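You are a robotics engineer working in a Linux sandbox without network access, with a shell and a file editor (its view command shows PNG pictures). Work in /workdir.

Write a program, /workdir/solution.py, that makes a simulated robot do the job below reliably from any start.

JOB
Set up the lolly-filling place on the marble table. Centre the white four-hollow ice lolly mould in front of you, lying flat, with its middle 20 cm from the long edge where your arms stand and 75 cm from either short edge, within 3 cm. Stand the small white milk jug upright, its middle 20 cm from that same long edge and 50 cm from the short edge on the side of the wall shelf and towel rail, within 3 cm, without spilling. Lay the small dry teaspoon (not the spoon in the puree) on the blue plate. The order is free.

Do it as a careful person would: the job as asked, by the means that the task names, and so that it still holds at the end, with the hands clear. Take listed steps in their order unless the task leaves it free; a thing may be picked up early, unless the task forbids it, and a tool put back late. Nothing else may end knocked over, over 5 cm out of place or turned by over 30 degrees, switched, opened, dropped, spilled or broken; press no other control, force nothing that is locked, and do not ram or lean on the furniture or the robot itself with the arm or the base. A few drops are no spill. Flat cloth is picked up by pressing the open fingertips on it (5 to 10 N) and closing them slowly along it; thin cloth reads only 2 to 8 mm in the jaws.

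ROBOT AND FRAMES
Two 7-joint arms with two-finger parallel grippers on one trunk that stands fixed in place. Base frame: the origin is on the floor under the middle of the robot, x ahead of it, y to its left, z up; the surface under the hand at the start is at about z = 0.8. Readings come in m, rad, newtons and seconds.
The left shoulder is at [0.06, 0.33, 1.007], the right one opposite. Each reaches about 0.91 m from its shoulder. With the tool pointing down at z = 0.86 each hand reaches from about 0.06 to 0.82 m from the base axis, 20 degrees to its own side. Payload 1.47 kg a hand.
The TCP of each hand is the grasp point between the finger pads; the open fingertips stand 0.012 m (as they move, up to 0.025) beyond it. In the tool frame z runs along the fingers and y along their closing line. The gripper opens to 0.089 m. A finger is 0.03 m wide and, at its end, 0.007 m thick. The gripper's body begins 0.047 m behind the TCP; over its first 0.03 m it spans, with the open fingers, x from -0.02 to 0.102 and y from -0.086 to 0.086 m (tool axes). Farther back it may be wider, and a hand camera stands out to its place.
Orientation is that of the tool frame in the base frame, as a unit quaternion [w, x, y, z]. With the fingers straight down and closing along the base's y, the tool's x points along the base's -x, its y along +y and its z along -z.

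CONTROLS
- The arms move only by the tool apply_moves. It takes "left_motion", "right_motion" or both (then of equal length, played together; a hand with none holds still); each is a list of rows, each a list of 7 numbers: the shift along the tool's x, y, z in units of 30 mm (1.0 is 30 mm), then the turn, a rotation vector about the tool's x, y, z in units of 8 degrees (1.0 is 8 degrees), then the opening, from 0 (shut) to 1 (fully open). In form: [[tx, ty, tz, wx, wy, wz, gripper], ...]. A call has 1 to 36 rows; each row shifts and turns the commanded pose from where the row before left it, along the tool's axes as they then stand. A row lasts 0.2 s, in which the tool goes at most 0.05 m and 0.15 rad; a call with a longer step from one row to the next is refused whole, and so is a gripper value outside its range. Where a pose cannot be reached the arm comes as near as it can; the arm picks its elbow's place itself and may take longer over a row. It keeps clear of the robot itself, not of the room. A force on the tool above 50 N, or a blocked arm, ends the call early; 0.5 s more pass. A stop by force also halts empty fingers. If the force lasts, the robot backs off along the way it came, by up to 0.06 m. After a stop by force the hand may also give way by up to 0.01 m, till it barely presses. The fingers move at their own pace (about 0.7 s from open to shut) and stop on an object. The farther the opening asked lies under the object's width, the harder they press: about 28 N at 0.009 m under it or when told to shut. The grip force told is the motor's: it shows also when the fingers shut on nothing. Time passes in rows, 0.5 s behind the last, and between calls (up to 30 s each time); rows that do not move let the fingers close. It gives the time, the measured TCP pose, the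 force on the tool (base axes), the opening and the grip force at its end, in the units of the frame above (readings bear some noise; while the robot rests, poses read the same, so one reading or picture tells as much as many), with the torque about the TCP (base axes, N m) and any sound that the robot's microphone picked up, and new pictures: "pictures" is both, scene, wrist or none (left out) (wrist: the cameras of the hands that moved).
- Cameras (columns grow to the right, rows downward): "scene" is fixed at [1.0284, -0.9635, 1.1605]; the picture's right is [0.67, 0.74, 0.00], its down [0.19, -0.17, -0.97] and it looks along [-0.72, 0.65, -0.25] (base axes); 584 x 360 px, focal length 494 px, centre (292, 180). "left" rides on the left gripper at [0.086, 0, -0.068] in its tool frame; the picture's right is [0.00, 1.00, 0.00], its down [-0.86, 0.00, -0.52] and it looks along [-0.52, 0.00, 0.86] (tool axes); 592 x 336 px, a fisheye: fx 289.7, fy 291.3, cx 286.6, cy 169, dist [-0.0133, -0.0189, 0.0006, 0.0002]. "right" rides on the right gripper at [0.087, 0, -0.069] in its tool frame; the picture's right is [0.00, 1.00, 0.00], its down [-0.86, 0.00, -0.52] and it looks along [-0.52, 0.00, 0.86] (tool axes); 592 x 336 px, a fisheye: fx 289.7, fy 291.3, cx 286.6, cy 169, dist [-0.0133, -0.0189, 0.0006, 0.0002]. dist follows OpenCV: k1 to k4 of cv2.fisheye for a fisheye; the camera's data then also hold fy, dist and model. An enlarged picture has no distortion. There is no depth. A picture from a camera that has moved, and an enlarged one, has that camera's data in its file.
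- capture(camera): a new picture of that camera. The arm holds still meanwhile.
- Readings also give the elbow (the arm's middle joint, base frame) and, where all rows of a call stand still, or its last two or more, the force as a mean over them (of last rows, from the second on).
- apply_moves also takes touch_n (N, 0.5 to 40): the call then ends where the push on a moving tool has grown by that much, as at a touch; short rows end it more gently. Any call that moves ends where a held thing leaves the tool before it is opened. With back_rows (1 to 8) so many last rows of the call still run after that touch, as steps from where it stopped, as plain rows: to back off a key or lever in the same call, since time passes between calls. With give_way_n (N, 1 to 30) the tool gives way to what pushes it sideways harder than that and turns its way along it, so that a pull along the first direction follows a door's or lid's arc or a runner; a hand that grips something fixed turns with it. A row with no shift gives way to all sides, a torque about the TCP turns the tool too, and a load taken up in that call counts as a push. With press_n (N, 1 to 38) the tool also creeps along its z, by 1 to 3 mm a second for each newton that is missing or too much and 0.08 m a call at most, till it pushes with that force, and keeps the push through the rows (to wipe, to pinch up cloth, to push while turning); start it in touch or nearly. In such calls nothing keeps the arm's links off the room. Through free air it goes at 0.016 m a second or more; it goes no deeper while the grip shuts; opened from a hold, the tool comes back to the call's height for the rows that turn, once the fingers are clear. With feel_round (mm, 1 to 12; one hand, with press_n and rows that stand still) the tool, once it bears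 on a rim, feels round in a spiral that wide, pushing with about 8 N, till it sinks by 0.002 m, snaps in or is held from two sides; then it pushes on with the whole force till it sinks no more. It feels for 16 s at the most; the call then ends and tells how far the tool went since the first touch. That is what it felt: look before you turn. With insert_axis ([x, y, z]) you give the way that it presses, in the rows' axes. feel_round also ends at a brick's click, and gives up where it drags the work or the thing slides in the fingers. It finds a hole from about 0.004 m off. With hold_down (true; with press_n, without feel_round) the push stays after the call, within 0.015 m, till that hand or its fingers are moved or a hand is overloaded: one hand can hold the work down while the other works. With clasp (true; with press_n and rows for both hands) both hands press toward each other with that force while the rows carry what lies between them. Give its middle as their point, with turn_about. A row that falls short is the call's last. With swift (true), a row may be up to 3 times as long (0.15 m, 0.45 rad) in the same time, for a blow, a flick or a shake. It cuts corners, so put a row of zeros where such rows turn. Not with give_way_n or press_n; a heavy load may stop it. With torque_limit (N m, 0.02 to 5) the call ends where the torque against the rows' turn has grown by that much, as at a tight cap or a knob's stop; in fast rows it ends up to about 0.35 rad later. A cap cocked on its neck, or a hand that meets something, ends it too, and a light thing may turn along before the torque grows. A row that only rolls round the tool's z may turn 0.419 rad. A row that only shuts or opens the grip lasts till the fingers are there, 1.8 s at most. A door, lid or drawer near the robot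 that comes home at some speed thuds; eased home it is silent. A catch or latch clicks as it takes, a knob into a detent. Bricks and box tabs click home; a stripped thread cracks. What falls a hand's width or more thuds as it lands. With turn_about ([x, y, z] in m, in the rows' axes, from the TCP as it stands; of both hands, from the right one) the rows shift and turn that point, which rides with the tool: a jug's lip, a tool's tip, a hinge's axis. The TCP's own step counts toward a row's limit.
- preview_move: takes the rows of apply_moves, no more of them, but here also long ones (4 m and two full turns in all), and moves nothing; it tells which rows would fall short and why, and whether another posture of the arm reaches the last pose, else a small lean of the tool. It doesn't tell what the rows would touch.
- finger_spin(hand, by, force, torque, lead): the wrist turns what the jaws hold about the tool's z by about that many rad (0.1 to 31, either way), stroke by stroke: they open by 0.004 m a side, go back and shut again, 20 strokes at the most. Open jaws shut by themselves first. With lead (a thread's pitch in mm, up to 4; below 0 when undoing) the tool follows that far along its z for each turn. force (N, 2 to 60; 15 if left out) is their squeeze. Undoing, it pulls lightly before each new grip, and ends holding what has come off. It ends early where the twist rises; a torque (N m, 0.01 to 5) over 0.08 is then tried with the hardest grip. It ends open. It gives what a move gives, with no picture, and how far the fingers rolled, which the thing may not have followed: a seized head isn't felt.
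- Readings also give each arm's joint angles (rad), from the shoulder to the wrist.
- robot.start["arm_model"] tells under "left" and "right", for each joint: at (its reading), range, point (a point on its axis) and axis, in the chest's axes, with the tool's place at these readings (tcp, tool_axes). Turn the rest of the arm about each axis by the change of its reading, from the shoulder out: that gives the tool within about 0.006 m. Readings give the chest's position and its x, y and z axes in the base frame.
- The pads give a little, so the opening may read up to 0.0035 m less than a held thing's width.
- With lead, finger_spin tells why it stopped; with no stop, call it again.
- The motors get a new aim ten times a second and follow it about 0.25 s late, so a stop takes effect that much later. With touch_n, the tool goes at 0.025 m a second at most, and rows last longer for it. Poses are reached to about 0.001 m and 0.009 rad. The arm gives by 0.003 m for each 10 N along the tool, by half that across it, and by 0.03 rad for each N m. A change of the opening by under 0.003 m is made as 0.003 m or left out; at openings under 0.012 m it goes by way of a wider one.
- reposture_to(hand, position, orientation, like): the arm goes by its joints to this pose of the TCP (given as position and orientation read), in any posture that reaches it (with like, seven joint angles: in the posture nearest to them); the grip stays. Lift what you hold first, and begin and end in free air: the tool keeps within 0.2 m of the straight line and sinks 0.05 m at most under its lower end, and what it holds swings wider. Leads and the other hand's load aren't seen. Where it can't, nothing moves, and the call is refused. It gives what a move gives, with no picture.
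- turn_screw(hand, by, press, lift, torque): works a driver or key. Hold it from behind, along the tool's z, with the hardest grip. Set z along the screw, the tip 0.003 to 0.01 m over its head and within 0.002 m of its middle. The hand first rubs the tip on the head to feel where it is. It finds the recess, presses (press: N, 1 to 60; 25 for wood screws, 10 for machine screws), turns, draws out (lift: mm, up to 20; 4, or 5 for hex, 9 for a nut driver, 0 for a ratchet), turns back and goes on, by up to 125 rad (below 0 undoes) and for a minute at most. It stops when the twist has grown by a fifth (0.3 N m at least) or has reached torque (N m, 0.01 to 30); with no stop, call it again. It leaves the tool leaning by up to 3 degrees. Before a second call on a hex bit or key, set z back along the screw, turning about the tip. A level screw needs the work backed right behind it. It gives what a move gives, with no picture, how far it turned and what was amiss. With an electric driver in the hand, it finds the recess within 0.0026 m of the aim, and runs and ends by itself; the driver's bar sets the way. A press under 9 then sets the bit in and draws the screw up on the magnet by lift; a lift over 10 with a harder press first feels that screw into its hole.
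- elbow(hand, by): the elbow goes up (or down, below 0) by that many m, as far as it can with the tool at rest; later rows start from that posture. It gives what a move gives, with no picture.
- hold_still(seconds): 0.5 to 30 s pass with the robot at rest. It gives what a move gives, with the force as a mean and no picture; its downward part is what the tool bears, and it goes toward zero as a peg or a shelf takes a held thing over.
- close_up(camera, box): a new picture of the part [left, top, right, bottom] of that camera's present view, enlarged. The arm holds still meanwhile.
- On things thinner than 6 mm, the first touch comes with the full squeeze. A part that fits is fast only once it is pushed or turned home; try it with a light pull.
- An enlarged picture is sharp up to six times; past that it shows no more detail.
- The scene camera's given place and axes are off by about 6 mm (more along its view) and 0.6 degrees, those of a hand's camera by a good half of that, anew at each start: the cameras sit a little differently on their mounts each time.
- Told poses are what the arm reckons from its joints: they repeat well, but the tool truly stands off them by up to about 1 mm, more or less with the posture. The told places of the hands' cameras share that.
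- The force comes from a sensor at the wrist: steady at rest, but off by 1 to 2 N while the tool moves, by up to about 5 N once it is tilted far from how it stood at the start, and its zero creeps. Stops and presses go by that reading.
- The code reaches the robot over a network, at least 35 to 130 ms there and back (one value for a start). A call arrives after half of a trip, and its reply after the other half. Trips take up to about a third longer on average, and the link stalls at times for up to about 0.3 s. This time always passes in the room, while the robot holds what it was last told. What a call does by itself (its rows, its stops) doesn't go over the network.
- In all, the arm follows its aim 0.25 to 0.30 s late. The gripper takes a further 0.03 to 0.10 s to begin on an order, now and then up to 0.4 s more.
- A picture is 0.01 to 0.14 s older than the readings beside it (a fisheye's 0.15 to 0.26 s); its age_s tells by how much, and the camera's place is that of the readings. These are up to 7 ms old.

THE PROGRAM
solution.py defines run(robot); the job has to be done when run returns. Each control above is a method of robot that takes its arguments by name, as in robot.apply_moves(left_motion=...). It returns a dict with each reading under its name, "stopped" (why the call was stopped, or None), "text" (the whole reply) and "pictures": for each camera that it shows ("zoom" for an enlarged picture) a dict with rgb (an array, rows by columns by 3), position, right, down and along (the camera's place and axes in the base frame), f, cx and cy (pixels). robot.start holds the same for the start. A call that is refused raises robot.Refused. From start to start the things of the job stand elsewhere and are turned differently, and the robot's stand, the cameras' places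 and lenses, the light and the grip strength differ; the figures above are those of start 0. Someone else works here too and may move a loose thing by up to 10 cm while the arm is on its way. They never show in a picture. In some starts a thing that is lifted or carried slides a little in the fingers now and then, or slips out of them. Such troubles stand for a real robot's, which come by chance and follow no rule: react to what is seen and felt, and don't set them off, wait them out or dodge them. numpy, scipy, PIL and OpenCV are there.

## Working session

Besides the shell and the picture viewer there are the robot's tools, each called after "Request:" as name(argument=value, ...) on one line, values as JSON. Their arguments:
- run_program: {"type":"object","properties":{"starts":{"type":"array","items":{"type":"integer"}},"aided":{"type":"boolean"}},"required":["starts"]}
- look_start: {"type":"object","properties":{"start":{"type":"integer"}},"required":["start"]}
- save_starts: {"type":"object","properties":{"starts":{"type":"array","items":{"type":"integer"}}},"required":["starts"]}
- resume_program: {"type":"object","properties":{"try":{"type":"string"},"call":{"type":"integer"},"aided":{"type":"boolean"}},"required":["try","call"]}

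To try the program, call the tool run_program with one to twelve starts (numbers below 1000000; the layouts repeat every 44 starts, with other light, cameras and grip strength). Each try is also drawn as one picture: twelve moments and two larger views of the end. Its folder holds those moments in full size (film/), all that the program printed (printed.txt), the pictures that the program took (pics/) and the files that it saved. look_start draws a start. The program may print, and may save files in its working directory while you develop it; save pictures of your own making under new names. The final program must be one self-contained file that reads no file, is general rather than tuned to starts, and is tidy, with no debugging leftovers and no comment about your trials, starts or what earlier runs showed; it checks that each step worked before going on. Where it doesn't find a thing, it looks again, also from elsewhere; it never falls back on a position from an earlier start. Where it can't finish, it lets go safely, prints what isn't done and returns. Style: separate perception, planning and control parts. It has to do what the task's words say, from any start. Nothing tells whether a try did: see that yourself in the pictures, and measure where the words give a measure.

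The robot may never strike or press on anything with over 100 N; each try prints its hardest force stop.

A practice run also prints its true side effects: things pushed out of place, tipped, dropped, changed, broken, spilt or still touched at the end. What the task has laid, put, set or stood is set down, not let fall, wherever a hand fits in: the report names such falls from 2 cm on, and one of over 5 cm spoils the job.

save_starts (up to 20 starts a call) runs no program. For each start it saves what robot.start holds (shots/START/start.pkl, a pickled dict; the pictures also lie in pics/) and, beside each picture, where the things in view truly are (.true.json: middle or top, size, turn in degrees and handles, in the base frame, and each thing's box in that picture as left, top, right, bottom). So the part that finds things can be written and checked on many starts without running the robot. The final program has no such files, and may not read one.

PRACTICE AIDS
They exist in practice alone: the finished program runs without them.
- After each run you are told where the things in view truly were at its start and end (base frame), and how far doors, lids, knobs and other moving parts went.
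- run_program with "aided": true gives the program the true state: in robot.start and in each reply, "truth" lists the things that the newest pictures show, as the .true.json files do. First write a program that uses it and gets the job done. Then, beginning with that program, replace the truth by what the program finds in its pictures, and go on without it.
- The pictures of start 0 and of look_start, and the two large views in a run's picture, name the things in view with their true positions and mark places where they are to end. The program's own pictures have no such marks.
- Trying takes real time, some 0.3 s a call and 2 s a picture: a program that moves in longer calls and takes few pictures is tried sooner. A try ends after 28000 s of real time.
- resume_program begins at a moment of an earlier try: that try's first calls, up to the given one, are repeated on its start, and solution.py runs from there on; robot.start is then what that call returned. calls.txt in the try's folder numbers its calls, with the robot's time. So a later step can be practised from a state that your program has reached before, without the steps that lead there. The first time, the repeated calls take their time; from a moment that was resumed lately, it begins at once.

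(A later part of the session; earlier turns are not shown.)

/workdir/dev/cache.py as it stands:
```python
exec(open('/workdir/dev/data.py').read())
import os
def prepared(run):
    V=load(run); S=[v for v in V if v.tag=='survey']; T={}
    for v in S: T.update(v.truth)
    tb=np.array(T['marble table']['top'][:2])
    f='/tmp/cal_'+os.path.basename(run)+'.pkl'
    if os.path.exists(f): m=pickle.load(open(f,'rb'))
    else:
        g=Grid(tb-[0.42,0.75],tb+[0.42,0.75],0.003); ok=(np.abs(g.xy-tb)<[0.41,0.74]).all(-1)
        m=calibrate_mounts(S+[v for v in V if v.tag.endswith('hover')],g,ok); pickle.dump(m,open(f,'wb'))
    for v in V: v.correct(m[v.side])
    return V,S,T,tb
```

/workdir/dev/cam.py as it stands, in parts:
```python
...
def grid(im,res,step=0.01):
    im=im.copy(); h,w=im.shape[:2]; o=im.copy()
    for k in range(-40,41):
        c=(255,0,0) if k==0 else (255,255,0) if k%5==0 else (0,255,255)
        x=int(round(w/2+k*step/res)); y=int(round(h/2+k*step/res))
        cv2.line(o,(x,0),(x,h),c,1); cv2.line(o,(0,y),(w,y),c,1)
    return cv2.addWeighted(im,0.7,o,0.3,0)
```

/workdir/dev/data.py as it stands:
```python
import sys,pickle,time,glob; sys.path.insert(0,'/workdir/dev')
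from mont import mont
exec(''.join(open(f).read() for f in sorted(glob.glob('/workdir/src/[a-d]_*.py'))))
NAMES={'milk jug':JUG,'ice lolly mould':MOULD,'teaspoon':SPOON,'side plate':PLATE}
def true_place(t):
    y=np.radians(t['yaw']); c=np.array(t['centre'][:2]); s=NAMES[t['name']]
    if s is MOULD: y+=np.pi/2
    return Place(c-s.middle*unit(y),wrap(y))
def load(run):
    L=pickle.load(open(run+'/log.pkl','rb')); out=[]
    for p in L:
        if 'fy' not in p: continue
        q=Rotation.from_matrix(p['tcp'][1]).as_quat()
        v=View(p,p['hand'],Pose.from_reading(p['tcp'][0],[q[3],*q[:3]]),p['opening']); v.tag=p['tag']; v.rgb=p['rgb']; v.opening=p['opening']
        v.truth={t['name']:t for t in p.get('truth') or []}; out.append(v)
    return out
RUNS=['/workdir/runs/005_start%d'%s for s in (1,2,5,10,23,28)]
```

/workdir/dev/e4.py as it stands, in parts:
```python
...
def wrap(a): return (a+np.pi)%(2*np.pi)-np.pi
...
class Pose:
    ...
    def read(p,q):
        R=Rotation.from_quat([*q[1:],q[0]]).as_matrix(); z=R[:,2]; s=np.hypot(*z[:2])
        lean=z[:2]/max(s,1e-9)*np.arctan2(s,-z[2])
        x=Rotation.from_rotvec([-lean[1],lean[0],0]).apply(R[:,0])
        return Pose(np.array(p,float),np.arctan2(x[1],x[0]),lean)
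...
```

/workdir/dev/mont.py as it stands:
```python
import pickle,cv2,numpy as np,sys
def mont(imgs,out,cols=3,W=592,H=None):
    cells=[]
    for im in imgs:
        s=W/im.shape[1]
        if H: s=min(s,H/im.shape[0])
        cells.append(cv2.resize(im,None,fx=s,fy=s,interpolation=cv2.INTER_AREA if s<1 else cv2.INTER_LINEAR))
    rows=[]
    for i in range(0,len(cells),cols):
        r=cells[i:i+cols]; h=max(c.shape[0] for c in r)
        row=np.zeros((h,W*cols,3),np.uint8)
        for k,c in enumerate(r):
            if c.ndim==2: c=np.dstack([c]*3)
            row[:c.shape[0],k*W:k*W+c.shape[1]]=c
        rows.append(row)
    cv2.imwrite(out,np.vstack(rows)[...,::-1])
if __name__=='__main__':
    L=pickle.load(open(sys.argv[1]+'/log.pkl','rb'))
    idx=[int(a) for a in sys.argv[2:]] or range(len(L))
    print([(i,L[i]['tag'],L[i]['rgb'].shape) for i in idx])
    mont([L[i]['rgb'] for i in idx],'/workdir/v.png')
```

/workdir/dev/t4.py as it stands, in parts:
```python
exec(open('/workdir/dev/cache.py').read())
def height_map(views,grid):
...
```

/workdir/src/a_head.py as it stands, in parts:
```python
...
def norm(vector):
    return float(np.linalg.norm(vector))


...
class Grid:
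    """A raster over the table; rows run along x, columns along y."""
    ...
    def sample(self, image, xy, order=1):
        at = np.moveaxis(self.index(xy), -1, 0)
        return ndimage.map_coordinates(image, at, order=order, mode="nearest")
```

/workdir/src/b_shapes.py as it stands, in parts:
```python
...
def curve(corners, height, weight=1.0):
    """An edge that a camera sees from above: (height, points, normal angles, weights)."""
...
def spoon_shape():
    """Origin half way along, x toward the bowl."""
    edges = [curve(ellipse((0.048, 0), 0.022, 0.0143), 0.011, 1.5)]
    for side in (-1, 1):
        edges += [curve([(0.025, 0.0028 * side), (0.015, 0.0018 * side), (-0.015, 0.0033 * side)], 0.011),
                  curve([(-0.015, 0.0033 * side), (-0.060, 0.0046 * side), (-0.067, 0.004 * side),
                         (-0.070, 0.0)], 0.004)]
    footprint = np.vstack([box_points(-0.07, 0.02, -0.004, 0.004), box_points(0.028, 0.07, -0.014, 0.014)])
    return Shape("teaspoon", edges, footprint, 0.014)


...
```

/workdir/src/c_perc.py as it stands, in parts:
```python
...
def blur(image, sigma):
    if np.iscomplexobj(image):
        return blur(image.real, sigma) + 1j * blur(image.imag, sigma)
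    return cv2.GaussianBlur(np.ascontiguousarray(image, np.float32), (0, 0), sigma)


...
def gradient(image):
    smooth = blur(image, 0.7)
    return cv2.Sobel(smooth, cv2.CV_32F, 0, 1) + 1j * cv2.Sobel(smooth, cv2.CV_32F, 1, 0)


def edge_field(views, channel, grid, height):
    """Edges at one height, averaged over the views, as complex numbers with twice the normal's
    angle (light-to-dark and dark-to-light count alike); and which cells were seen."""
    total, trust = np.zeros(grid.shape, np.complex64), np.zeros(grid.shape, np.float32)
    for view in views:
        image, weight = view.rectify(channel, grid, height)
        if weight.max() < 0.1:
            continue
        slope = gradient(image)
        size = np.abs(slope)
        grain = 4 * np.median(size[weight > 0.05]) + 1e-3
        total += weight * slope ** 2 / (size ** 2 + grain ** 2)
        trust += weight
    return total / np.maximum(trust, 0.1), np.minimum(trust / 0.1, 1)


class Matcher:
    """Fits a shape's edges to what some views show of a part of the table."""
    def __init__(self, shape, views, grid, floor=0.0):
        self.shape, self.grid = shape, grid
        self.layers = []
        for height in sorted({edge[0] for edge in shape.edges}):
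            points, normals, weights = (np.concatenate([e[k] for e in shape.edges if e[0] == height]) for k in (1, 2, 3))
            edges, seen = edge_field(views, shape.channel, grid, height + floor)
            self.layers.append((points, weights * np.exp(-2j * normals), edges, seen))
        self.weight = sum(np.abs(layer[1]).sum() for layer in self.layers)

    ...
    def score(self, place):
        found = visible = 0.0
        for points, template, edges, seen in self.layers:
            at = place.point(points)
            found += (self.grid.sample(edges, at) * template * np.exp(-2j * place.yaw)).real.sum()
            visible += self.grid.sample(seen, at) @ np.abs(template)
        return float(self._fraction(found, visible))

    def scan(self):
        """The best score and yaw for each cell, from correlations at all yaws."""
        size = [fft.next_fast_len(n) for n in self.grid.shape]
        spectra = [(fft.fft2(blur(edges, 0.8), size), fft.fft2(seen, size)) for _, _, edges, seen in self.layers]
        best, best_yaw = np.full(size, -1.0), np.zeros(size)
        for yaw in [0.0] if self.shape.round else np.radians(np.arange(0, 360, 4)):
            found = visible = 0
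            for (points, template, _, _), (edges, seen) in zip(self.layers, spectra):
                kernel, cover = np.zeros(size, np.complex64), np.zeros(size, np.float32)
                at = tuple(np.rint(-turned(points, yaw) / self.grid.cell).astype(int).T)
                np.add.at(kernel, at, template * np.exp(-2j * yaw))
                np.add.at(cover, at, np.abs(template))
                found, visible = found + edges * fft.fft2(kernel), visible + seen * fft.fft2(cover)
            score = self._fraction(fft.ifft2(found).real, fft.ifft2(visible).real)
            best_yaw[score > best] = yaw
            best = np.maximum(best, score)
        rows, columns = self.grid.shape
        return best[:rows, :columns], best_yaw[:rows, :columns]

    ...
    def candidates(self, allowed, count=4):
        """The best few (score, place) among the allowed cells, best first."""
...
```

```bash
cd /workdir; python3 - <<'E'
s=open('dev/data.py').read()
s=s.replace("v.truth={t['name']:t for t in p.get('truth') or []}; out.append(v)","tt=p.get('truth') or []; tb=[t for t in tt if t['name']=='marble table']; v.truth={t['name']:t for t in tt if not(t['name']=='side plate' and t['centre'][0]>0.8)}; out.append(v)")
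s=s.replace("RUNS=['/workdir/runs/005_start%d'%s for s in (1,2,5,10,23,28)]","RUNS=['/workdir/runs/006_start%d'%s for s in (3,6,7,12,13,21)]; OLD=['/workdir/runs/005_start%d'%s for s in (1,2,5,10,23,28)]")
open('dev/data.py','w').write(s)
s=open('dev/cache.py').read()
s=s.replace("S+[v for v in V if v.tag.endswith('hover')]","S+[v for v in V if v.tag.endswith('hover') and '005' in run]")
s+='''
def surveys(V):
    for tag in ('survey','survey2','survey3'):
        S=[v for v in V if v.tag==tag]; T={}
        for v in S: T.update(v.truth)
        if S: yield tag,S,T
'''
open('dev/cache.py','w').write(s)

s=open('src/c_perc.py').read()
s=s.replace('''        slope = gradient(image)
        size = np.abs(slope)
        grain = 4 *''','''        slope = gradient(image)
        if channel == "grey":
            slope = slope - blur(slope, 2.5)
        size = np.abs(slope)
        grain = 4 *''')
s=s.replace("self.weight = sum(np.abs(layer[1]).sum() for layer in self.layers)","self.weight = sum(layer[2].sum() for layer in self.layers)")
s=s.replace("self.layers.append((points, weights * np.exp(-2j * normals), edges, seen))","self.layers.append((points, weights * np.exp(-2j * normals), np.maximum(weights, 0), edges, seen))")
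s=s.replace("for points, template, edges, seen in self.layers:","for points, template, wanted, edges, seen in self.layers:").replace("self.grid.sample(seen, at) @ np.abs(template)","self.grid.sample(seen, at) @ wanted")
s=s.replace("for _, _, edges, seen in self.layers]","for *_, edges, seen in self.layers]").replace("for (points, template, _, _), (edges, seen)","for (points, template, wanted, _, _), (edges, seen)").replace("np.add.at(cover, at, np.abs(template))","np.add.at(cover, at, wanted)")
open('src/c_perc.py','w').write(s)
s=open('src/b_shapes.py').read()
s=s.replace('''                         (-0.070, 0.0)], 0.004)]
''','''                         (-0.070, 0.0)], 0.004),
                  curve([(0.018, 0.013 * side), (-0.070, 0.014 * side)], 0.004, -0.5),
                  curve([(-0.078, 0.004 * side), (-0.110, 0.004 * side)], 0.004, -1.0),
                  curve([(0.078, 0.004 * side), (0.110, 0.004 * side)], 0.004, -1.0)]
''')
open('src/b_shapes.py','w').write(s)
E
cat > dev/t2.py <<'E'
exec(open('/workdir/dev/cache.py').read())
np.set_printoptions(suppress=True)
names=sys.argv[1].split(','); cell=float(sys.argv[2])
for run in RUNS:
  V,S,T,tb=prepared(run)
  for tag,S,T in surveys(V):
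    g=Grid(tb-[0.5,0.85],tb+[0.5,0.85],cell); ok=(np.abs(g.xy-tb)<[0.41,0.74]).all(-1)
    o=run[-2:]+tag[-1]
    for n,s in NAMES.items():
        if s.name not in names: continue
        t=time.time(); C=Matcher(s,S,g).candidates(ok); tp=true_place(T[n])
        good=[c for c in C if norm(c[1].xy-tp.xy)<0.012]; bad=[c for c in C if norm(c[1].xy-tp.xy)>=0.012]
        o+=f" | {s.name[:3]} "+(f"{good[0][0]:.2f} {np.round((good[0][1].xy-tp.xy)*1000)} {np.degrees(wrap(good[0][1].yaw-tp.yaw)):.0f}" if good else 'MISS')+f" vs {bad[0][0]:.2f} {np.round(bad[0][1].xy-tb,2)}"
    print(o,flush=True)
E
python3 dev/t2.py jug,teaspoon,mould 0.0025
```

```text
t3y | jug 0.62 [ 0. -2.] 3 vs 0.33 [ 0.39 -0.67] | mou 0.62 [1. 1.] 0 vs 0.45 [-0.03 -0.13] | tea 0.65 [2. 1.] 0 vs 0.43 [ 0.03 -0.6 ]
t32 | jug 0.62 [ 1. -0.] 7 vs 0.34 [ 0.39 -0.59] | mou 0.60 [2. 0.] 0 vs 0.49 [-0.3  -0.07] | tea 0.61 [1. 2.] 0 vs 0.45 [0.32 0.54]
t33 | jug 0.62 [ 1. -1.] 7 vs 0.36 [ 0.38 -0.59] | mou 0.59 [2. 0.] 0 vs 0.49 [-0.3  -0.07] | tea MISS vs 0.45 [ 0.03 -0.6 ]
t6y | jug 0.66 [-2. -2.] 3 vs 0.41 [ 0.34 -0.55] | mou 0.62 [ 0. -1.] -0 vs 0.45 [-0.03 -0.13] | tea 0.67 [-1. -0.] -0 vs 0.49 [ 0.42 -0.68]
t62 | jug 0.62 [-2. -1.] 2 vs 0.43 [ 0.34 -0.49] | mou 0.64 [ 1. -2.] -0 vs 0.48 [-0.32 -0.15] | tea 0.67 [-1.  0.] -0 vs 0.46 [ 0.03 -0.61]
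t63 | jug 0.61 [-2. -1.] 2 vs 0.42 [ 0.34 -0.49] | mou 0.65 [ 1. -2.] -0 vs 0.49 [-0.32 -0.15] | tea 0.56 [ 0. -0.] -1 vs 0.47 [ 0.03 -0.61]
t7y | jug 0.63 [-1.  0.] 2 vs 0.31 [ 0.39 -0.67] | mou 0.61 [-1. -0.] 0 vs 0.44 [-0.03 -0.13] | tea 0.66 [-0.  2.] 0 vs 0.43 [ 0.03 -0.6 ]
t72 | jug 0.57 [-1.  1.] -2 vs 0.34 [ 0.39 -0.67] | mou 0.67 [-0. -0.] -0 vs 0.47 [-0.27 -0.15] | tea 0.54 [-1.  0.] 1 vs 0.44 [0.4  0.64]
t73 | jug 0.59 [-2.  1.] -2 vs 0.32 [ 0.39 -0.68] | mou 0.69 [-0. -0.] -0 vs 0.48 [-0.26 -0.15] | tea MISS vs 0.47 [0.18 0.64]
12y | jug 0.55 [-2. -1.] 2 vs 0.32 [0.09 0.49] | mou 0.60 [-0.  0.] 0 vs 0.44 [-0.03 -0.13] | tea 0.62 [-1.  1.] 0 vs 0.39 [0.32 0.54]
122 | jug 0.47 [-3.  0.] -2 vs 0.32 [0.09 0.48] | mou 0.60 [ 2. -0.] -0 vs 0.44 [-0.3  -0.11] | tea 0.63 [0. 1.] -1 vs 0.41 [0.32 0.41]
123 | jug 0.48 [-3. -0.] -2 vs 0.32 [0.09 0.48] | mou 0.62 [ 1. -0.] -0 vs 0.45 [-0.3  -0.11] | tea 0.51 [-0.  1.] 0 vs 0.45 [0.33 0.54]
13y | jug 0.63 [-1.  0.] 2 vs 0.29 [ 0.39 -0.53] | mou 0.61 [1. 2.] 0 vs 0.46 [-0.03 -0.12] | tea 0.64 [1. 2.] 1 vs 0.40 [0.32 0.54]
132 | jug 0.51 [-1.  1.] 9 vs 0.31 [ 0.39 -0.59] | mou 0.64 [1. 1.] -0 vs 0.47 [-0.1   0.04] | tea MISS vs 0.43 [ 0.36 -0.63]
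133 | jug 0.51 [-1.  1.] 9 vs 0.31 [ 0.39 -0.59] | mou 0.63 [1. 2.] 0 vs 0.46 [-0.1   0.04] | tea MISS vs 0.42 [0.39 0.65]
21y | jug 0.59 [-2. -2.] 3 vs 0.39 [0.3  0.48] | mou 0.58 [-0.  1.] 0 vs 0.42 [-0.03 -0.13] | tea 0.63 [-1.  2.] 0 vs 0.53 [0.4  0.66]
212 | jug 0.58 [-1. -1.] -2 vs 0.41 [0.31 0.48] | mou 0.54 [1. 1.] -0 vs 0.44 [-0.13  0.04] | tea 0.48 [1. 2.] 0 vs 0.52 [0.4  0.65]
213 | jug 0.60 [-1. -1.] -2 vs 0.39 [0.28 0.42] | mou 0.54 [-0. -0.] -0 vs 0.43 [-0.13  0.04] | tea MISS vs 0.49 [0.39 0.67]
```

```bash
cd /workdir; ls; ls src dev runs; cat src/a_head.py src/b_shapes.py
```

```text
dev
m_a.png
m_b.png
pics
runs
shots
solution.py
src
start0
summ.py
summ2.py
v.png
dev:
base.py
cache.py
cam.py
data.py
e1.py
e2.py
e3.py
e4.py
f.sh
mont.py
t1.py
t2.py
t3.py
t4.py

runs:
003_start0
004_start0
005_start1
005_start10
005_start2
005_start23
005_start28
005_start5
006_start12
006_start13
006_start21
006_start3
006_start6
006_start7

src:
a_head.py
b_shapes.py
c_perc.py
"""Set up the lolly-filling place: centre the mould, stand the jug, lay the teaspoon on the plate.

Parts: geometry and the things' shapes, perception (hand cameras), planning (grasps and routes),
control (arm moves and grips), and the job that ties them together.
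Units are metres, radians and newtons, in the base frame; a "height" counts from the table top.
"""
import itertools
from dataclasses import dataclass, field, replace

import cv2
import numpy as np
from scipy import fft, ndimage, optimize
from scipy.spatial.transform import Rotation

# ======================================================================================
# Geometry
# ======================================================================================

TABLE_Z = 0.80
TABLE_LENGTH = 1.50


def wrap(angle):
    return (angle + np.pi) % (2 * np.pi) - np.pi


def unit(angle):
    return np.array([np.cos(angle), np.sin(angle)])


def turned(points, angle):
    """Plane points or vectors, turned about the origin."""
    c, s = np.cos(angle), np.sin(angle)
    return np.asarray(points) @ np.array([[c, s], [-s, c]])


def norm(vector):
    return float(np.linalg.norm(vector))


def fingertip_reach(opening):
    """How far the fingertips stand beyond the TCP; the fingers swing on a parallelogram."""
    return np.sqrt(0.055 ** 2 - (opening / 2 - 0.009) ** 2) - 0.030


@dataclass(frozen=True)
class Place:
    """Where a thing lies on the table: its origin and the direction of its own x axis."""
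    xy: np.ndarray
    yaw: float

    def point(self, local):
        return self.xy + turned(local, self.yaw)


@dataclass(frozen=True)
class Pose:
    """A tool pose. heading: the side that the camera is on; lean: the way and angle that the
    fingers point off the vertical."""
    p: np.ndarray
    heading: float
    lean: np.ndarray = field(default_factory=lambda: np.zeros(2))

    @property
    def axes(self):
        tilt = Rotation.from_rotvec([self.lean[1], -self.lean[0], 0.0]).as_matrix()
        c, s = unit(self.heading)
        return tilt @ np.array([[c, s, 0.0], [s, -c, 0.0], [0.0, 0.0, -1.0]])

    @staticmethod
    def from_reading(position, quaternion):
        axes = Rotation.from_quat([*quaternion[1:], quaternion[0]]).as_matrix()
        fingers = axes[:, 2]
        sine = norm(fingers[:2])
        lean = fingers[:2] / max(sine, 1e-9) * np.arctan2(sine, -fingers[2])
        side = Rotation.from_rotvec([-lean[1], lean[0], 0.0]).apply(axes[:, 0])
        return Pose(np.array(position, float), float(np.arctan2(side[1], side[0])), lean)

    def raised(self, by):
        return replace(self, p=self.p + [0.0, 0.0, by])

    def carried(self, source, target):
        """The pose that this one becomes when a held thing goes from one place to another."""
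        turn = target.yaw - source.yaw
        xy = target.xy + turned(self.p[:2] - source.xy, turn)
        return Pose(np.r_[xy, self.p[2]], self.heading + turn, turned(self.lean, turn))


class Grid:
    """A raster over the table; rows run along x, columns along y."""

    def __init__(self, low, high, cell):
        self.low, self.cell = np.array(low, float), cell
        steps = [np.arange(a, b, cell, dtype=np.float32) for a, b in zip(low, high)]
        self.xy = np.stack(np.meshgrid(*steps, indexing="ij"), -1)
        self.shape = self.xy.shape[:2]

    def index(self, xy):
        return (np.asarray(xy) - self.low) / self.cell

    def sample(self, image, xy, order=1):
        at = np.moveaxis(self.index(xy), -1, 0)
        return ndimage.map_coordinates(image, at, order=order, mode="nearest")


# ======================================================================================
# The things' shapes
# ======================================================================================

def curve(corners, height, weight=1.0):
    """An edge that a camera sees from above: (height, points, normal angles, weights)."""
    corners = np.array(corners, float)
    run = np.r_[0, np.cumsum(np.linalg.norm(np.diff(corners, axis=0), axis=1))]
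    at = np.linspace(0, run[-1], int(run[-1] / 0.0015) + 2)
    points = np.stack([np.interp(at, run, corners[:, k]) for k in (0, 1)], 1)
    step = np.diff(points, axis=0)
    return (height, (points[1:] + points[:-1]) / 2, np.arctan2(step[:, 0], -step[:, 1]),
            np.full(len(step), weight))


def mirrored(half):
    """The closed outline of a shape that is symmetric about its x axis."""
    half = np.array(half, float)
    return np.vstack([half, half[::-1] * [1, -1], half[:1]])


def ellipse(centre, a, b):
    return centre + unit(np.linspace(0, 2 * np.pi, 73)).T * [a, b]


def box_points(x0, x1, y0, y1, step=0.008):
    xs, ys = (np.linspace(a, b, int(np.ceil((b - a) / step)) + 1) for a, b in ((x0, x1), (y0, y1)))
    return np.array(list(itertools.product(xs, ys)))


def disc_points(radius):
    inner = box_points(-radius, radius, -radius, radius)
    return np.vstack([inner[np.hypot(*inner.T) < radius], ellipse((0, 0), radius, radius)[::2]])


@dataclass(frozen=True, eq=False)
class Shape:
    """What is known of a thing, in its own frame. Each is symmetric about its x axis."""
    name: str
    edges: list             # curves that it is recognised by
    footprint: np.ndarray   # points that it covers
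    height: float
    middle: float = 0.0     # x of its middle
    channel: str = "grey"   # the picture channel that shows its edges
    sure: float = 0.4       # the match score from which it counts as seen
    round: bool = False


def mould_shape():
    """Origin in the middle of the block, x along the hollows and away from the stick tabs."""
    hollow = mirrored([(0.044, 0.003), (0.042, 0.010), (0.037, 0.0155), (0.030, 0.0188),
                       (0.015, 0.021), (0.0, 0.022), (-0.020, 0.0226), (-0.030, 0.0218),
                       (-0.037, 0.0185), (-0.0405, 0.012), (-0.0415, 0.003)])
    outline = [(0.048, 0.0), (0.048, 0.110), (0.046, 0.116), (0.040, 0.118), (-0.040, 0.118),
               (-0.046, 0.116), (-0.048, 0.110)]
    for y in (0.09, 0.03):
        outline += [(-0.048, y + 0.01), (-0.0437, y + 0.009), (-0.0437, y - 0.009), (-0.048, y - 0.01)]
    edges = [curve(mirrored(outline), 0.026)]
    for y in (-0.09, -0.03, 0.03, 0.09):
        edges += [curve(hollow + [0, y], 0.026), curve(ellipse((-0.076, y), 0.007, 0.0075), 0.020, 2)]
    footprint = np.vstack([box_points(-0.049, 0.049, -0.12, 0.12), box_points(-0.085, -0.055, -0.098, 0.098)])
    return Shape("mould", edges, footprint, 0.026, middle=-0.018)


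def jug_shape():
    """Origin on the body's axis, x toward the handle."""
    angles = np.radians(np.arange(-180, 181, 5))
    radius = np.interp(np.abs(angles), np.radians([0, 135, 157, 170, 180]), [0.031, 0.031, 0.0328, 0.0365, 0.0386])
    edges = [curve((unit(angles) * (radius - wall)).T, 0.099, weight) for wall, weight in ((0, 1), (0.0035, 0.6))]
    for y in (-0.0058, 0.0058):
        edges += [curve([(0.036, y), (0.060, y)], 0.082, 1.5), curve([(0.060, y), (0.072, y)], 0.070, 1.5)]
    footprint = np.vstack([disc_points(0.038), box_points(0.04, 0.077, -0.006, 0.006)])
    return Shape("jug", edges, footprint, 0.10, middle=0.019)


def spoon_shape():
    """Origin half way along, x toward the bowl."""
    edges = [curve(ellipse((0.048, 0), 0.022, 0.0143), 0.011, 1.5)]
    for side in (-1, 1):
        edges += [curve([(0.025, 0.0028 * side), (0.015, 0.0018 * side), (-0.015, 0.0033 * side)], 0.011),
                  curve([(-0.015, 0.0033 * side), (-0.060, 0.0046 * side), (-0.067, 0.004 * side),
                         (-0.070, 0.0)], 0.004),
                  curve([(0.018, 0.013 * side), (-0.070, 0.014 * side)], 0.004, -0.5),
                  curve([(-0.078, 0.004 * side), (-0.110, 0.004 * side)], 0.004, -1.0),
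                  curve([(0.078, 0.004 * side), (0.110, 0.004 * side)], 0.004, -1.0)]
    footprint = np.vstack([box_points(-0.07, 0.02, -0.004, 0.004), box_points(0.028, 0.07, -0.014, 0.014)])
    return Shape("teaspoon", edges, footprint, 0.014)


def plate_shape():
    edges = [curve(ellipse((0, 0), 0.099, 0.099), 0.019)]
    return Shape("plate", edges, disc_points(0.1), 0.02, channel="blue", round=True)


MOULD, JUG, SPOON, PLATE = mould_shape(), jug_shape(), spoon_shape(), plate_shape()
```

```bash
cd /workdir; cat src/c_perc.py; cat dev/data.py dev/cache.py dev/t2.py dev/t4.py dev/mont.py
```

```text
# ======================================================================================
# Perception
# ======================================================================================

def blur(image, sigma):
    if np.iscomplexobj(image):
        return blur(image.real, sigma) + 1j * blur(image.imag, sigma)
    return cv2.GaussianBlur(np.ascontiguousarray(image, np.float32), (0, 0), sigma)


class View:
    """One picture of a hand's fisheye camera, with the hand's own fingers masked out."""

    def __init__(self, picture, side, pose, opening, mount=np.zeros(6)):
        self.side = side
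        self.told_position = np.array(picture["position"])
        self.told_axes = np.array([picture[k] for k in ("right", "down", "along")])
        self.correct(mount)
        self.focal = np.array([picture["f"], picture["fy"]], np.float32)
        self.centre = np.array([picture["cx"], picture["cy"]], np.float32)
        self.distortion = [float(k) for k in picture["dist"]]
        log = np.log(picture["rgb"].astype(np.float32) + 12)
        red, green, blue = np.moveaxis(log, -1, 0)
        self.channels = {"grey": log.mean(-1), "blue": blur(blue - (red + green) / 2, 0.8),
                         "warm": blur(red - blue, 0.8)}
        self.usable = self._usable_pixels(pose, opening)

    def correct(self, mount):
        """Allow for the camera's shift and turn on its mount, both in its own axes."""
        self.position = (self.told_position + mount[:3] @ self.told_axes).astype(np.float32)
        self.axes = (Rotation.from_rotvec(mount[3:]).as_matrix().T @ self.told_axes).astype(np.float32)

    def project(self, points):
        local = (np.asarray(points, np.float32) - self.position) @ self.axes.T
        radius = np.hypot(local[..., 0], local[..., 1]) + 1e-9
        angle = np.arctan2(radius, local[..., 2])
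        k, square = self.distortion, angle * angle
        bent = angle * (1 + square * (k[0] + square * (k[1] + square * (k[2] + square * k[3]))))
        return local[..., :2] * (bent / radius)[..., None] * self.focal + self.centre

    def _usable_pixels(self, pose, opening):
        rows, columns = self.channels["grey"].shape
        mask = np.zeros((rows, columns), np.uint8)
        cv2.circle(mask, tuple(int(c) for c in self.centre), int(0.98 * self.focal[0]), 1, -1)
        mask[:2] = mask[-2:] = mask[:, :2] = mask[:, -2:] = 0
        half, tip = opening / 2, fingertip_reach(opening)
        for sign in (-1, 1):
            finger = [(x, sign * y, z) for x in (-0.018, 0.018) for y, z in (
                (half - 0.003, tip + 0.003), (half + 0.011, tip + 0.003),
                (half - 0.003, tip - 0.06), (half + 0.024, tip - 0.05))]
            links = [(x, sign * y, z) for x in (-0.02, 0.021) for y, z in (
                (half, tip - 0.045), (half + 0.030, tip - 0.045), (0.0, -0.06), (half + 0.035, -0.07))]
            for part in (finger, links):
                pixels = self.project(pose.p + np.array(part) @ pose.axes.T)
                cv2.fillConvexPoly(mask, cv2.convexHull(pixels.astype(np.int32)), 0)
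        return mask.astype(np.float32)

    def rectify(self, channel, grid, height):
        """The picture laid onto a level plane, and how far each cell of it can be trusted."""
        points = np.dstack([grid.xy, np.full(grid.shape, TABLE_Z + height, np.float32)])
        pixels = self.project(points)
        image = cv2.remap(self.channels[channel], pixels, None, cv2.INTER_LINEAR, borderMode=cv2.BORDER_REPLICATE)
        usable = cv2.erode(cv2.remap(self.usable, pixels, None, cv2.INTER_NEAREST), np.ones((5, 5), np.uint8))
        ray = points - self.position
        pixel_size = (ray * ray).sum(-1) / (np.abs(ray[..., 2]) * self.focal[0] + 1e-6)
        return image, usable / (1 + (pixel_size / max(0.003, grid.cell)) ** 4)


def gradient(image):
    smooth = blur(image, 0.7)
    return cv2.Sobel(smooth, cv2.CV_32F, 0, 1) + 1j * cv2.Sobel(smooth, cv2.CV_32F, 1, 0)


def edge_field(views, channel, grid, height):
    """Edges at one height, averaged over the views, as complex numbers with twice the normal's
    angle (light-to-dark and dark-to-light count alike); and which cells were seen."""
    total, trust = np.zeros(grid.shape, np.complex64), np.zeros(grid.shape, np.float32)
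    for view in views:
        image, weight = view.rectify(channel, grid, height)
        if weight.max() < 0.1:
            continue
        slope = gradient(image)
        if channel == "grey":
            slope = slope - blur(slope, 2.5)
        size = np.abs(slope)
        grain = 4 * np.median(size[weight > 0.05]) + 1e-3
        total += weight * slope ** 2 / (size ** 2 + grain ** 2)
        trust += weight
    return total / np.maximum(trust, 0.1), np.minimum(trust / 0.1, 1)


class Matcher:
    """Fits a shape's edges to what some views show of a part of the table."""

    def __init__(self, shape, views, grid, floor=0.0):
        self.shape, self.grid = shape, grid
        self.layers = []
        for height in sorted({edge[0] for edge in shape.edges}):
            points, normals, weights = (np.concatenate([e[k] for e in shape.edges if e[0] == height]) for k in (1, 2, 3))
            edges, seen = edge_field(views, shape.channel, grid, height + floor)
            self.layers.append((points, weights * np.exp(-2j * normals), np.maximum(weights, 0), edges, seen))
        self.weight = sum(layer[2].sum() for layer in self.layers)

    def _fraction(self, found, seen):
        return found / np.maximum(seen, 0.7 * self.weight)

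    def score(self, place):
        found = visible = 0.0
        for points, template, wanted, edges, seen in self.layers:
            at = place.point(points)
            found += (self.grid.sample(edges, at) * template * np.exp(-2j * place.yaw)).real.sum()
            visible += self.grid.sample(seen, at) @ wanted
        return float(self._fraction(found, visible))

    def scan(self):
        """The best score and yaw for each cell, from correlations at all yaws."""
        size = [fft.next_fast_len(n) for n in self.grid.shape]
        spectra = [(fft.fft2(blur(edges, 0.8), size), fft.fft2(seen, size)) for *_, edges, seen in self.layers]
        best, best_yaw = np.full(size, -1.0), np.zeros(size)
        for yaw in [0.0] if self.shape.round else np.radians(np.arange(0, 360, 4)):
            found = visible = 0
            for (points, template, wanted, _, _), (edges, seen) in zip(self.layers, spectra):
                kernel, cover = np.zeros(size, np.complex64), np.zeros(size, np.float32)
                at = tuple(np.rint(-turned(points, yaw) / self.grid.cell).astype(int).T)
                np.add.at(kernel, at, template * np.exp(-2j * yaw))
                np.add.at(cover, at, wanted)
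                found, visible = found + edges * fft.fft2(kernel), visible + seen * fft.fft2(cover)
            score = self._fraction(fft.ifft2(found).real, fft.ifft2(visible).real)
            best_yaw[score > best] = yaw
            best = np.maximum(best, score)
        rows, columns = self.grid.shape
        return best[:rows, :columns], best_yaw[:rows, :columns]

    def refine(self, place):
        def as_place(v):
            return Place(place.xy + v[:2] * 0.002, wrap(place.yaw + v[2] * 0.03))
        fit = optimize.minimize(lambda v: -self.score(as_place(v)), np.zeros(3), method="Nelder-Mead",
                                options={"initial_simplex": np.vstack([np.zeros(3), np.eye(3)]),
                                         "xatol": 0.05, "fatol": 1e-3})
        return -fit.fun, as_place(fit.x)

    def candidates(self, allowed, count=4):
        """The best few (score, place) among the allowed cells, best first."""
        score, yaws = self.scan()
        score = np.where(allowed, score, -1.0)
        found = []
        for _ in range(count):
            cell = np.unravel_index(score.argmax(), score.shape)
            xy = self.grid.xy[cell].astype(float)
            found.append(max((self.refine(Place(xy, yaws[cell] + flip)) for flip in (0, np.pi)), key=lambda c: c[0]))
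            score[np.linalg.norm(self.grid.xy - xy, axis=-1) < 0.02] = -1.0
        return sorted(found, key=lambda c: -c[0])


def veining(view, grid, sigma):
    """The marble's pattern in a view, and a weight that leaves out things and their shadows."""
    image, weight = view.rectify("grey", grid, 0.0)
    size = np.abs(gradient(image))
    strong = size > 5 * np.median(size[weight > 0.05])
    weight = weight * (cv2.dilate(strong.astype(np.uint8), np.ones((7, 7), np.uint8)) == 0)
    bare = (weight > 0.02).astype(np.float32)
    fine, coarse = (blur(image * bare, s) / (blur(bare, s) + 1e-3) for s in (sigma, 3 * sigma))
    return fine - coarse, weight * cv2.erode(bare, np.ones((5, 5), np.uint8))


def pattern_shift(view, xy, slope):
    """How the pattern's value at these cells changes with each of the six mount errors."""
    ray = np.c_[xy, np.full(len(xy), TABLE_Z)] - view.position
    pull = np.c_[slope.real, slope.imag, -(slope.real * ray[:, 0] + slope.imag * ray[:, 1]) / ray[:, 2]]
    return np.c_[pull @ view.axes.T, np.cross(ray, pull) @ view.axes.T]


def calibrate_mounts(views, grid, on_table):
    """Each hand camera's mount error: the one that makes the marble's pattern agree in all views."""
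    sides = ("left", "right")
    mounts = np.zeros(12)
    prior = np.tile([0.004] * 3 + [0.007] * 3, 2) ** -2.0
    for sigma in (2.5, 2.5, 2.5, 1.5, 1.5, 1.0, 1.0, 1.0):
        patterns = [veining(view, grid, sigma) for view in views]
        normal, pull, spread, count = np.zeros((12, 12)), np.zeros(12), 0.0, 0.0
        for i, j in itertools.combinations(range(len(views)), 2):
            weight = patterns[i][1] * patterns[j][1] * on_table
            both = weight > 0.1
            if both.sum() < 500:
                continue
            slope = gradient((patterns[i][0] + patterns[j][0]) / 2)[both] / (8 * grid.cell)
            misfit = (patterns[i][0] - patterns[j][0])[both]
            weight = weight[both] / (1 + (misfit / (2 * np.median(np.abs(misfit)))) ** 2)
            change = np.zeros((len(misfit), 12))
            for k, sign in ((i, 1), (j, -1)):
                first = 6 * sides.index(views[k].side)
                change[:, first:first + 6] += sign * pattern_shift(views[k], grid.xy[both], slope)
            normal += change.T @ (change * weight[:, None])
            pull += change.T @ (misfit * weight)
            spread += weight @ misfit ** 2
            count += weight.sum()
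        noise = 200 * spread / count
        mounts += np.linalg.solve(normal / noise + np.diag(prior), pull / noise - prior * mounts)
        for view in views:
            view.correct(mounts.reshape(2, 6)[sides.index(view.side)])
    return dict(zip(sides, mounts.reshape(2, 6)))

import sys,pickle,time,glob; sys.path.insert(0,'/workdir/dev')
from mont import mont
exec(''.join(open(f).read() for f in sorted(glob.glob('/workdir/src/[a-d]_*.py'))))
NAMES={'milk jug':JUG,'ice lolly mould':MOULD,'teaspoon':SPOON,'side plate':PLATE}
def true_place(t):
    y=np.radians(t['yaw']); c=np.array(t['centre'][:2]); s=NAMES[t['name']]
    if s is MOULD: y+=np.pi/2
    return Place(c-s.middle*unit(y),wrap(y))
def load(run):
    L=pickle.load(open(run+'/log.pkl','rb')); out=[]
    for p in L:
        if 'fy' not in p: continue
        q=Rotation.from_matrix(p['tcp'][1]).as_quat()
        v=View(p,p['hand'],Pose.from_reading(p['tcp'][0],[q[3],*q[:3]]),p['opening']); v.tag=p['tag']; v.rgb=p['rgb']; v.opening=p['opening']
        tt=p.get('truth') or []; tb=[t for t in tt if t['name']=='marble table']; v.truth={t['name']:t for t in tt if not(t['name']=='side plate' and t['centre'][0]>0.8)}; out.append(v)
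    return out
RUNS=['/workdir/runs/006_start%d'%s for s in (3,6,7,12,13,21)]; OLD=['/workdir/runs/005_start%d'%s for s in (1,2,5,10,23,28)]
exec(open('/workdir/dev/data.py').read())
import os
def prepared(run):
    V=load(run); S=[v for v in V if v.tag=='survey']; T={}
    for v in S: T.update(v.truth)
    tb=np.array(T['marble table']['top'][:2])
    f='/tmp/cal_'+os.path.basename(run)+'.pkl'
    if os.path.exists(f): m=pickle.load(open(f,'rb'))
    else:
        g=Grid(tb-[0.42,0.75],tb+[0.42,0.75],0.003); ok=(np.abs(g.xy-tb)<[0.41,0.74]).all(-1)
        m=calibrate_mounts(S+[v for v in V if v.tag.endswith('hover') and '005' in run],g,ok); pickle.dump(m,open(f,'wb'))
    for v in V: v.correct(m[v.side])
    return V,S,T,tb

def surveys(V):
    for tag in ('survey','survey2','survey3'):
        S=[v for v in V if v.tag==tag]; T={}
        for v in S: T.update(v.truth)
        if S: yield tag,S,T
exec(open('/workdir/dev/cache.py').read())
np.set_printoptions(suppress=True)
names=sys.argv[1].split(','); cell=float(sys.argv[2])
for run in RUNS:
  V,S,T,tb=prepared(run)
  for tag,S,T in surveys(V):
    g=Grid(tb-[0.5,0.85],tb+[0.5,0.85],cell); ok=(np.abs(g.xy-tb)<[0.41,0.74]).all(-1)
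    o=run[-2:]+tag[-1]
    for n,s in NAMES.items():
        if s.name not in names: continue
        t=time.time(); C=Matcher(s,S,g).candidates(ok); tp=true_place(T[n])
        good=[c for c in C if norm(c[1].xy-tp.xy)<0.012]; bad=[c for c in C if norm(c[1].xy-tp.xy)>=0.012]
        o+=f" | {s.name[:3]} "+(f"{good[0][0]:.2f} {np.round((good[0][1].xy-tp.xy)*1000)} {np.degrees(wrap(good[0][1].yaw-tp.yaw)):.0f}" if good else 'MISS')+f" vs {bad[0][0]:.2f} {np.round(bad[0][1].xy-tb,2)}"
    print(o,flush=True)
exec(open('/workdir/dev/cache.py').read())
def height_map(views,grid):
    levels=np.arange(0,0.135,0.005); agree=[]
    for h in levels:
        total=np.zeros(grid.shape,np.complex64); own=np.zeros(grid.shape,np.float32); w1=own.copy(); w2=own.copy()
        for v in views:
            im,w=v.rectify('grey',grid,h); g=gradient(im); size=np.abs(g)
            g=g/np.sqrt(size**2+(3*np.median(size[w>0.05]))**2)
            total+=w*g; own+=(w*np.abs(g))**2; w1+=w; w2+=w*w
        pair=np.abs(total)**2-own            # sum over pairs w_i w_j g_i.g_j
        agree.append(blur(pair,1.3)/(blur(w1*w1-w2,1.3)+0.5))
    A=np.array(agree); best=A.argmax(0); s=A.max(0)
    return levels[best],s,A
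ims=[]
for run in RUNS[:3]+RUNS[4:5]:
    V,S,T,tb=prepared(run); g=Grid(tb-[0.42,0.75],tb+[0.42,0.75],0.003)
    t=time.time(); H,s,A=height_map(S,g); print(time.time()-t)
    c=cv2.applyColorMap((H/0.13*255).astype(np.uint8),cv2.COLORMAP_JET)[...,::-1]
    ims+=[(np.clip(s,0,1)*255).astype(np.uint8),c*(s>0.3)[...,None].astype(np.uint8)]
mont(ims,'v.png',2,800)
import pickle,cv2,numpy as np,sys
def mont(imgs,out,cols=3,W=592,H=None):
    cells=[]
    for im in imgs:
        s=W/im.shape[1]
        if H: s=min(s,H/im.shape[0])
        cells.append(cv2.resize(im,None,fx=s,fy=s,interpolation=cv2.INTER_AREA if s<1 else cv2.INTER_LINEAR))
    rows=[]
    for i in range(0,len(cells),cols):
        r=cells[i:i+cols]; h=max(c.shape[0] for c in r)
        row=np.zeros((h,W*cols,3),np.uint8)
        for k,c in enumerate(r):
            if c.ndim==2: c=np.dstack([c]*3)
            row[:c.shape[0],k*W:k*W+c.shape[1]]=c
        rows.append(row)
    cv2.imwrite(out,np.vstack(rows)[...,::-1])
if __name__=='__main__':
    L=pickle.load(open(sys.argv[1]+'/log.pkl','rb'))
    idx=[int(a) for a in sys.argv[2:]] or range(len(L))
    print([(i,L[i]['tag'],L[i]['rgb'].shape) for i in idx])
    mont([L[i]['rgb'] for i in idx],'/workdir/v.png')
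```

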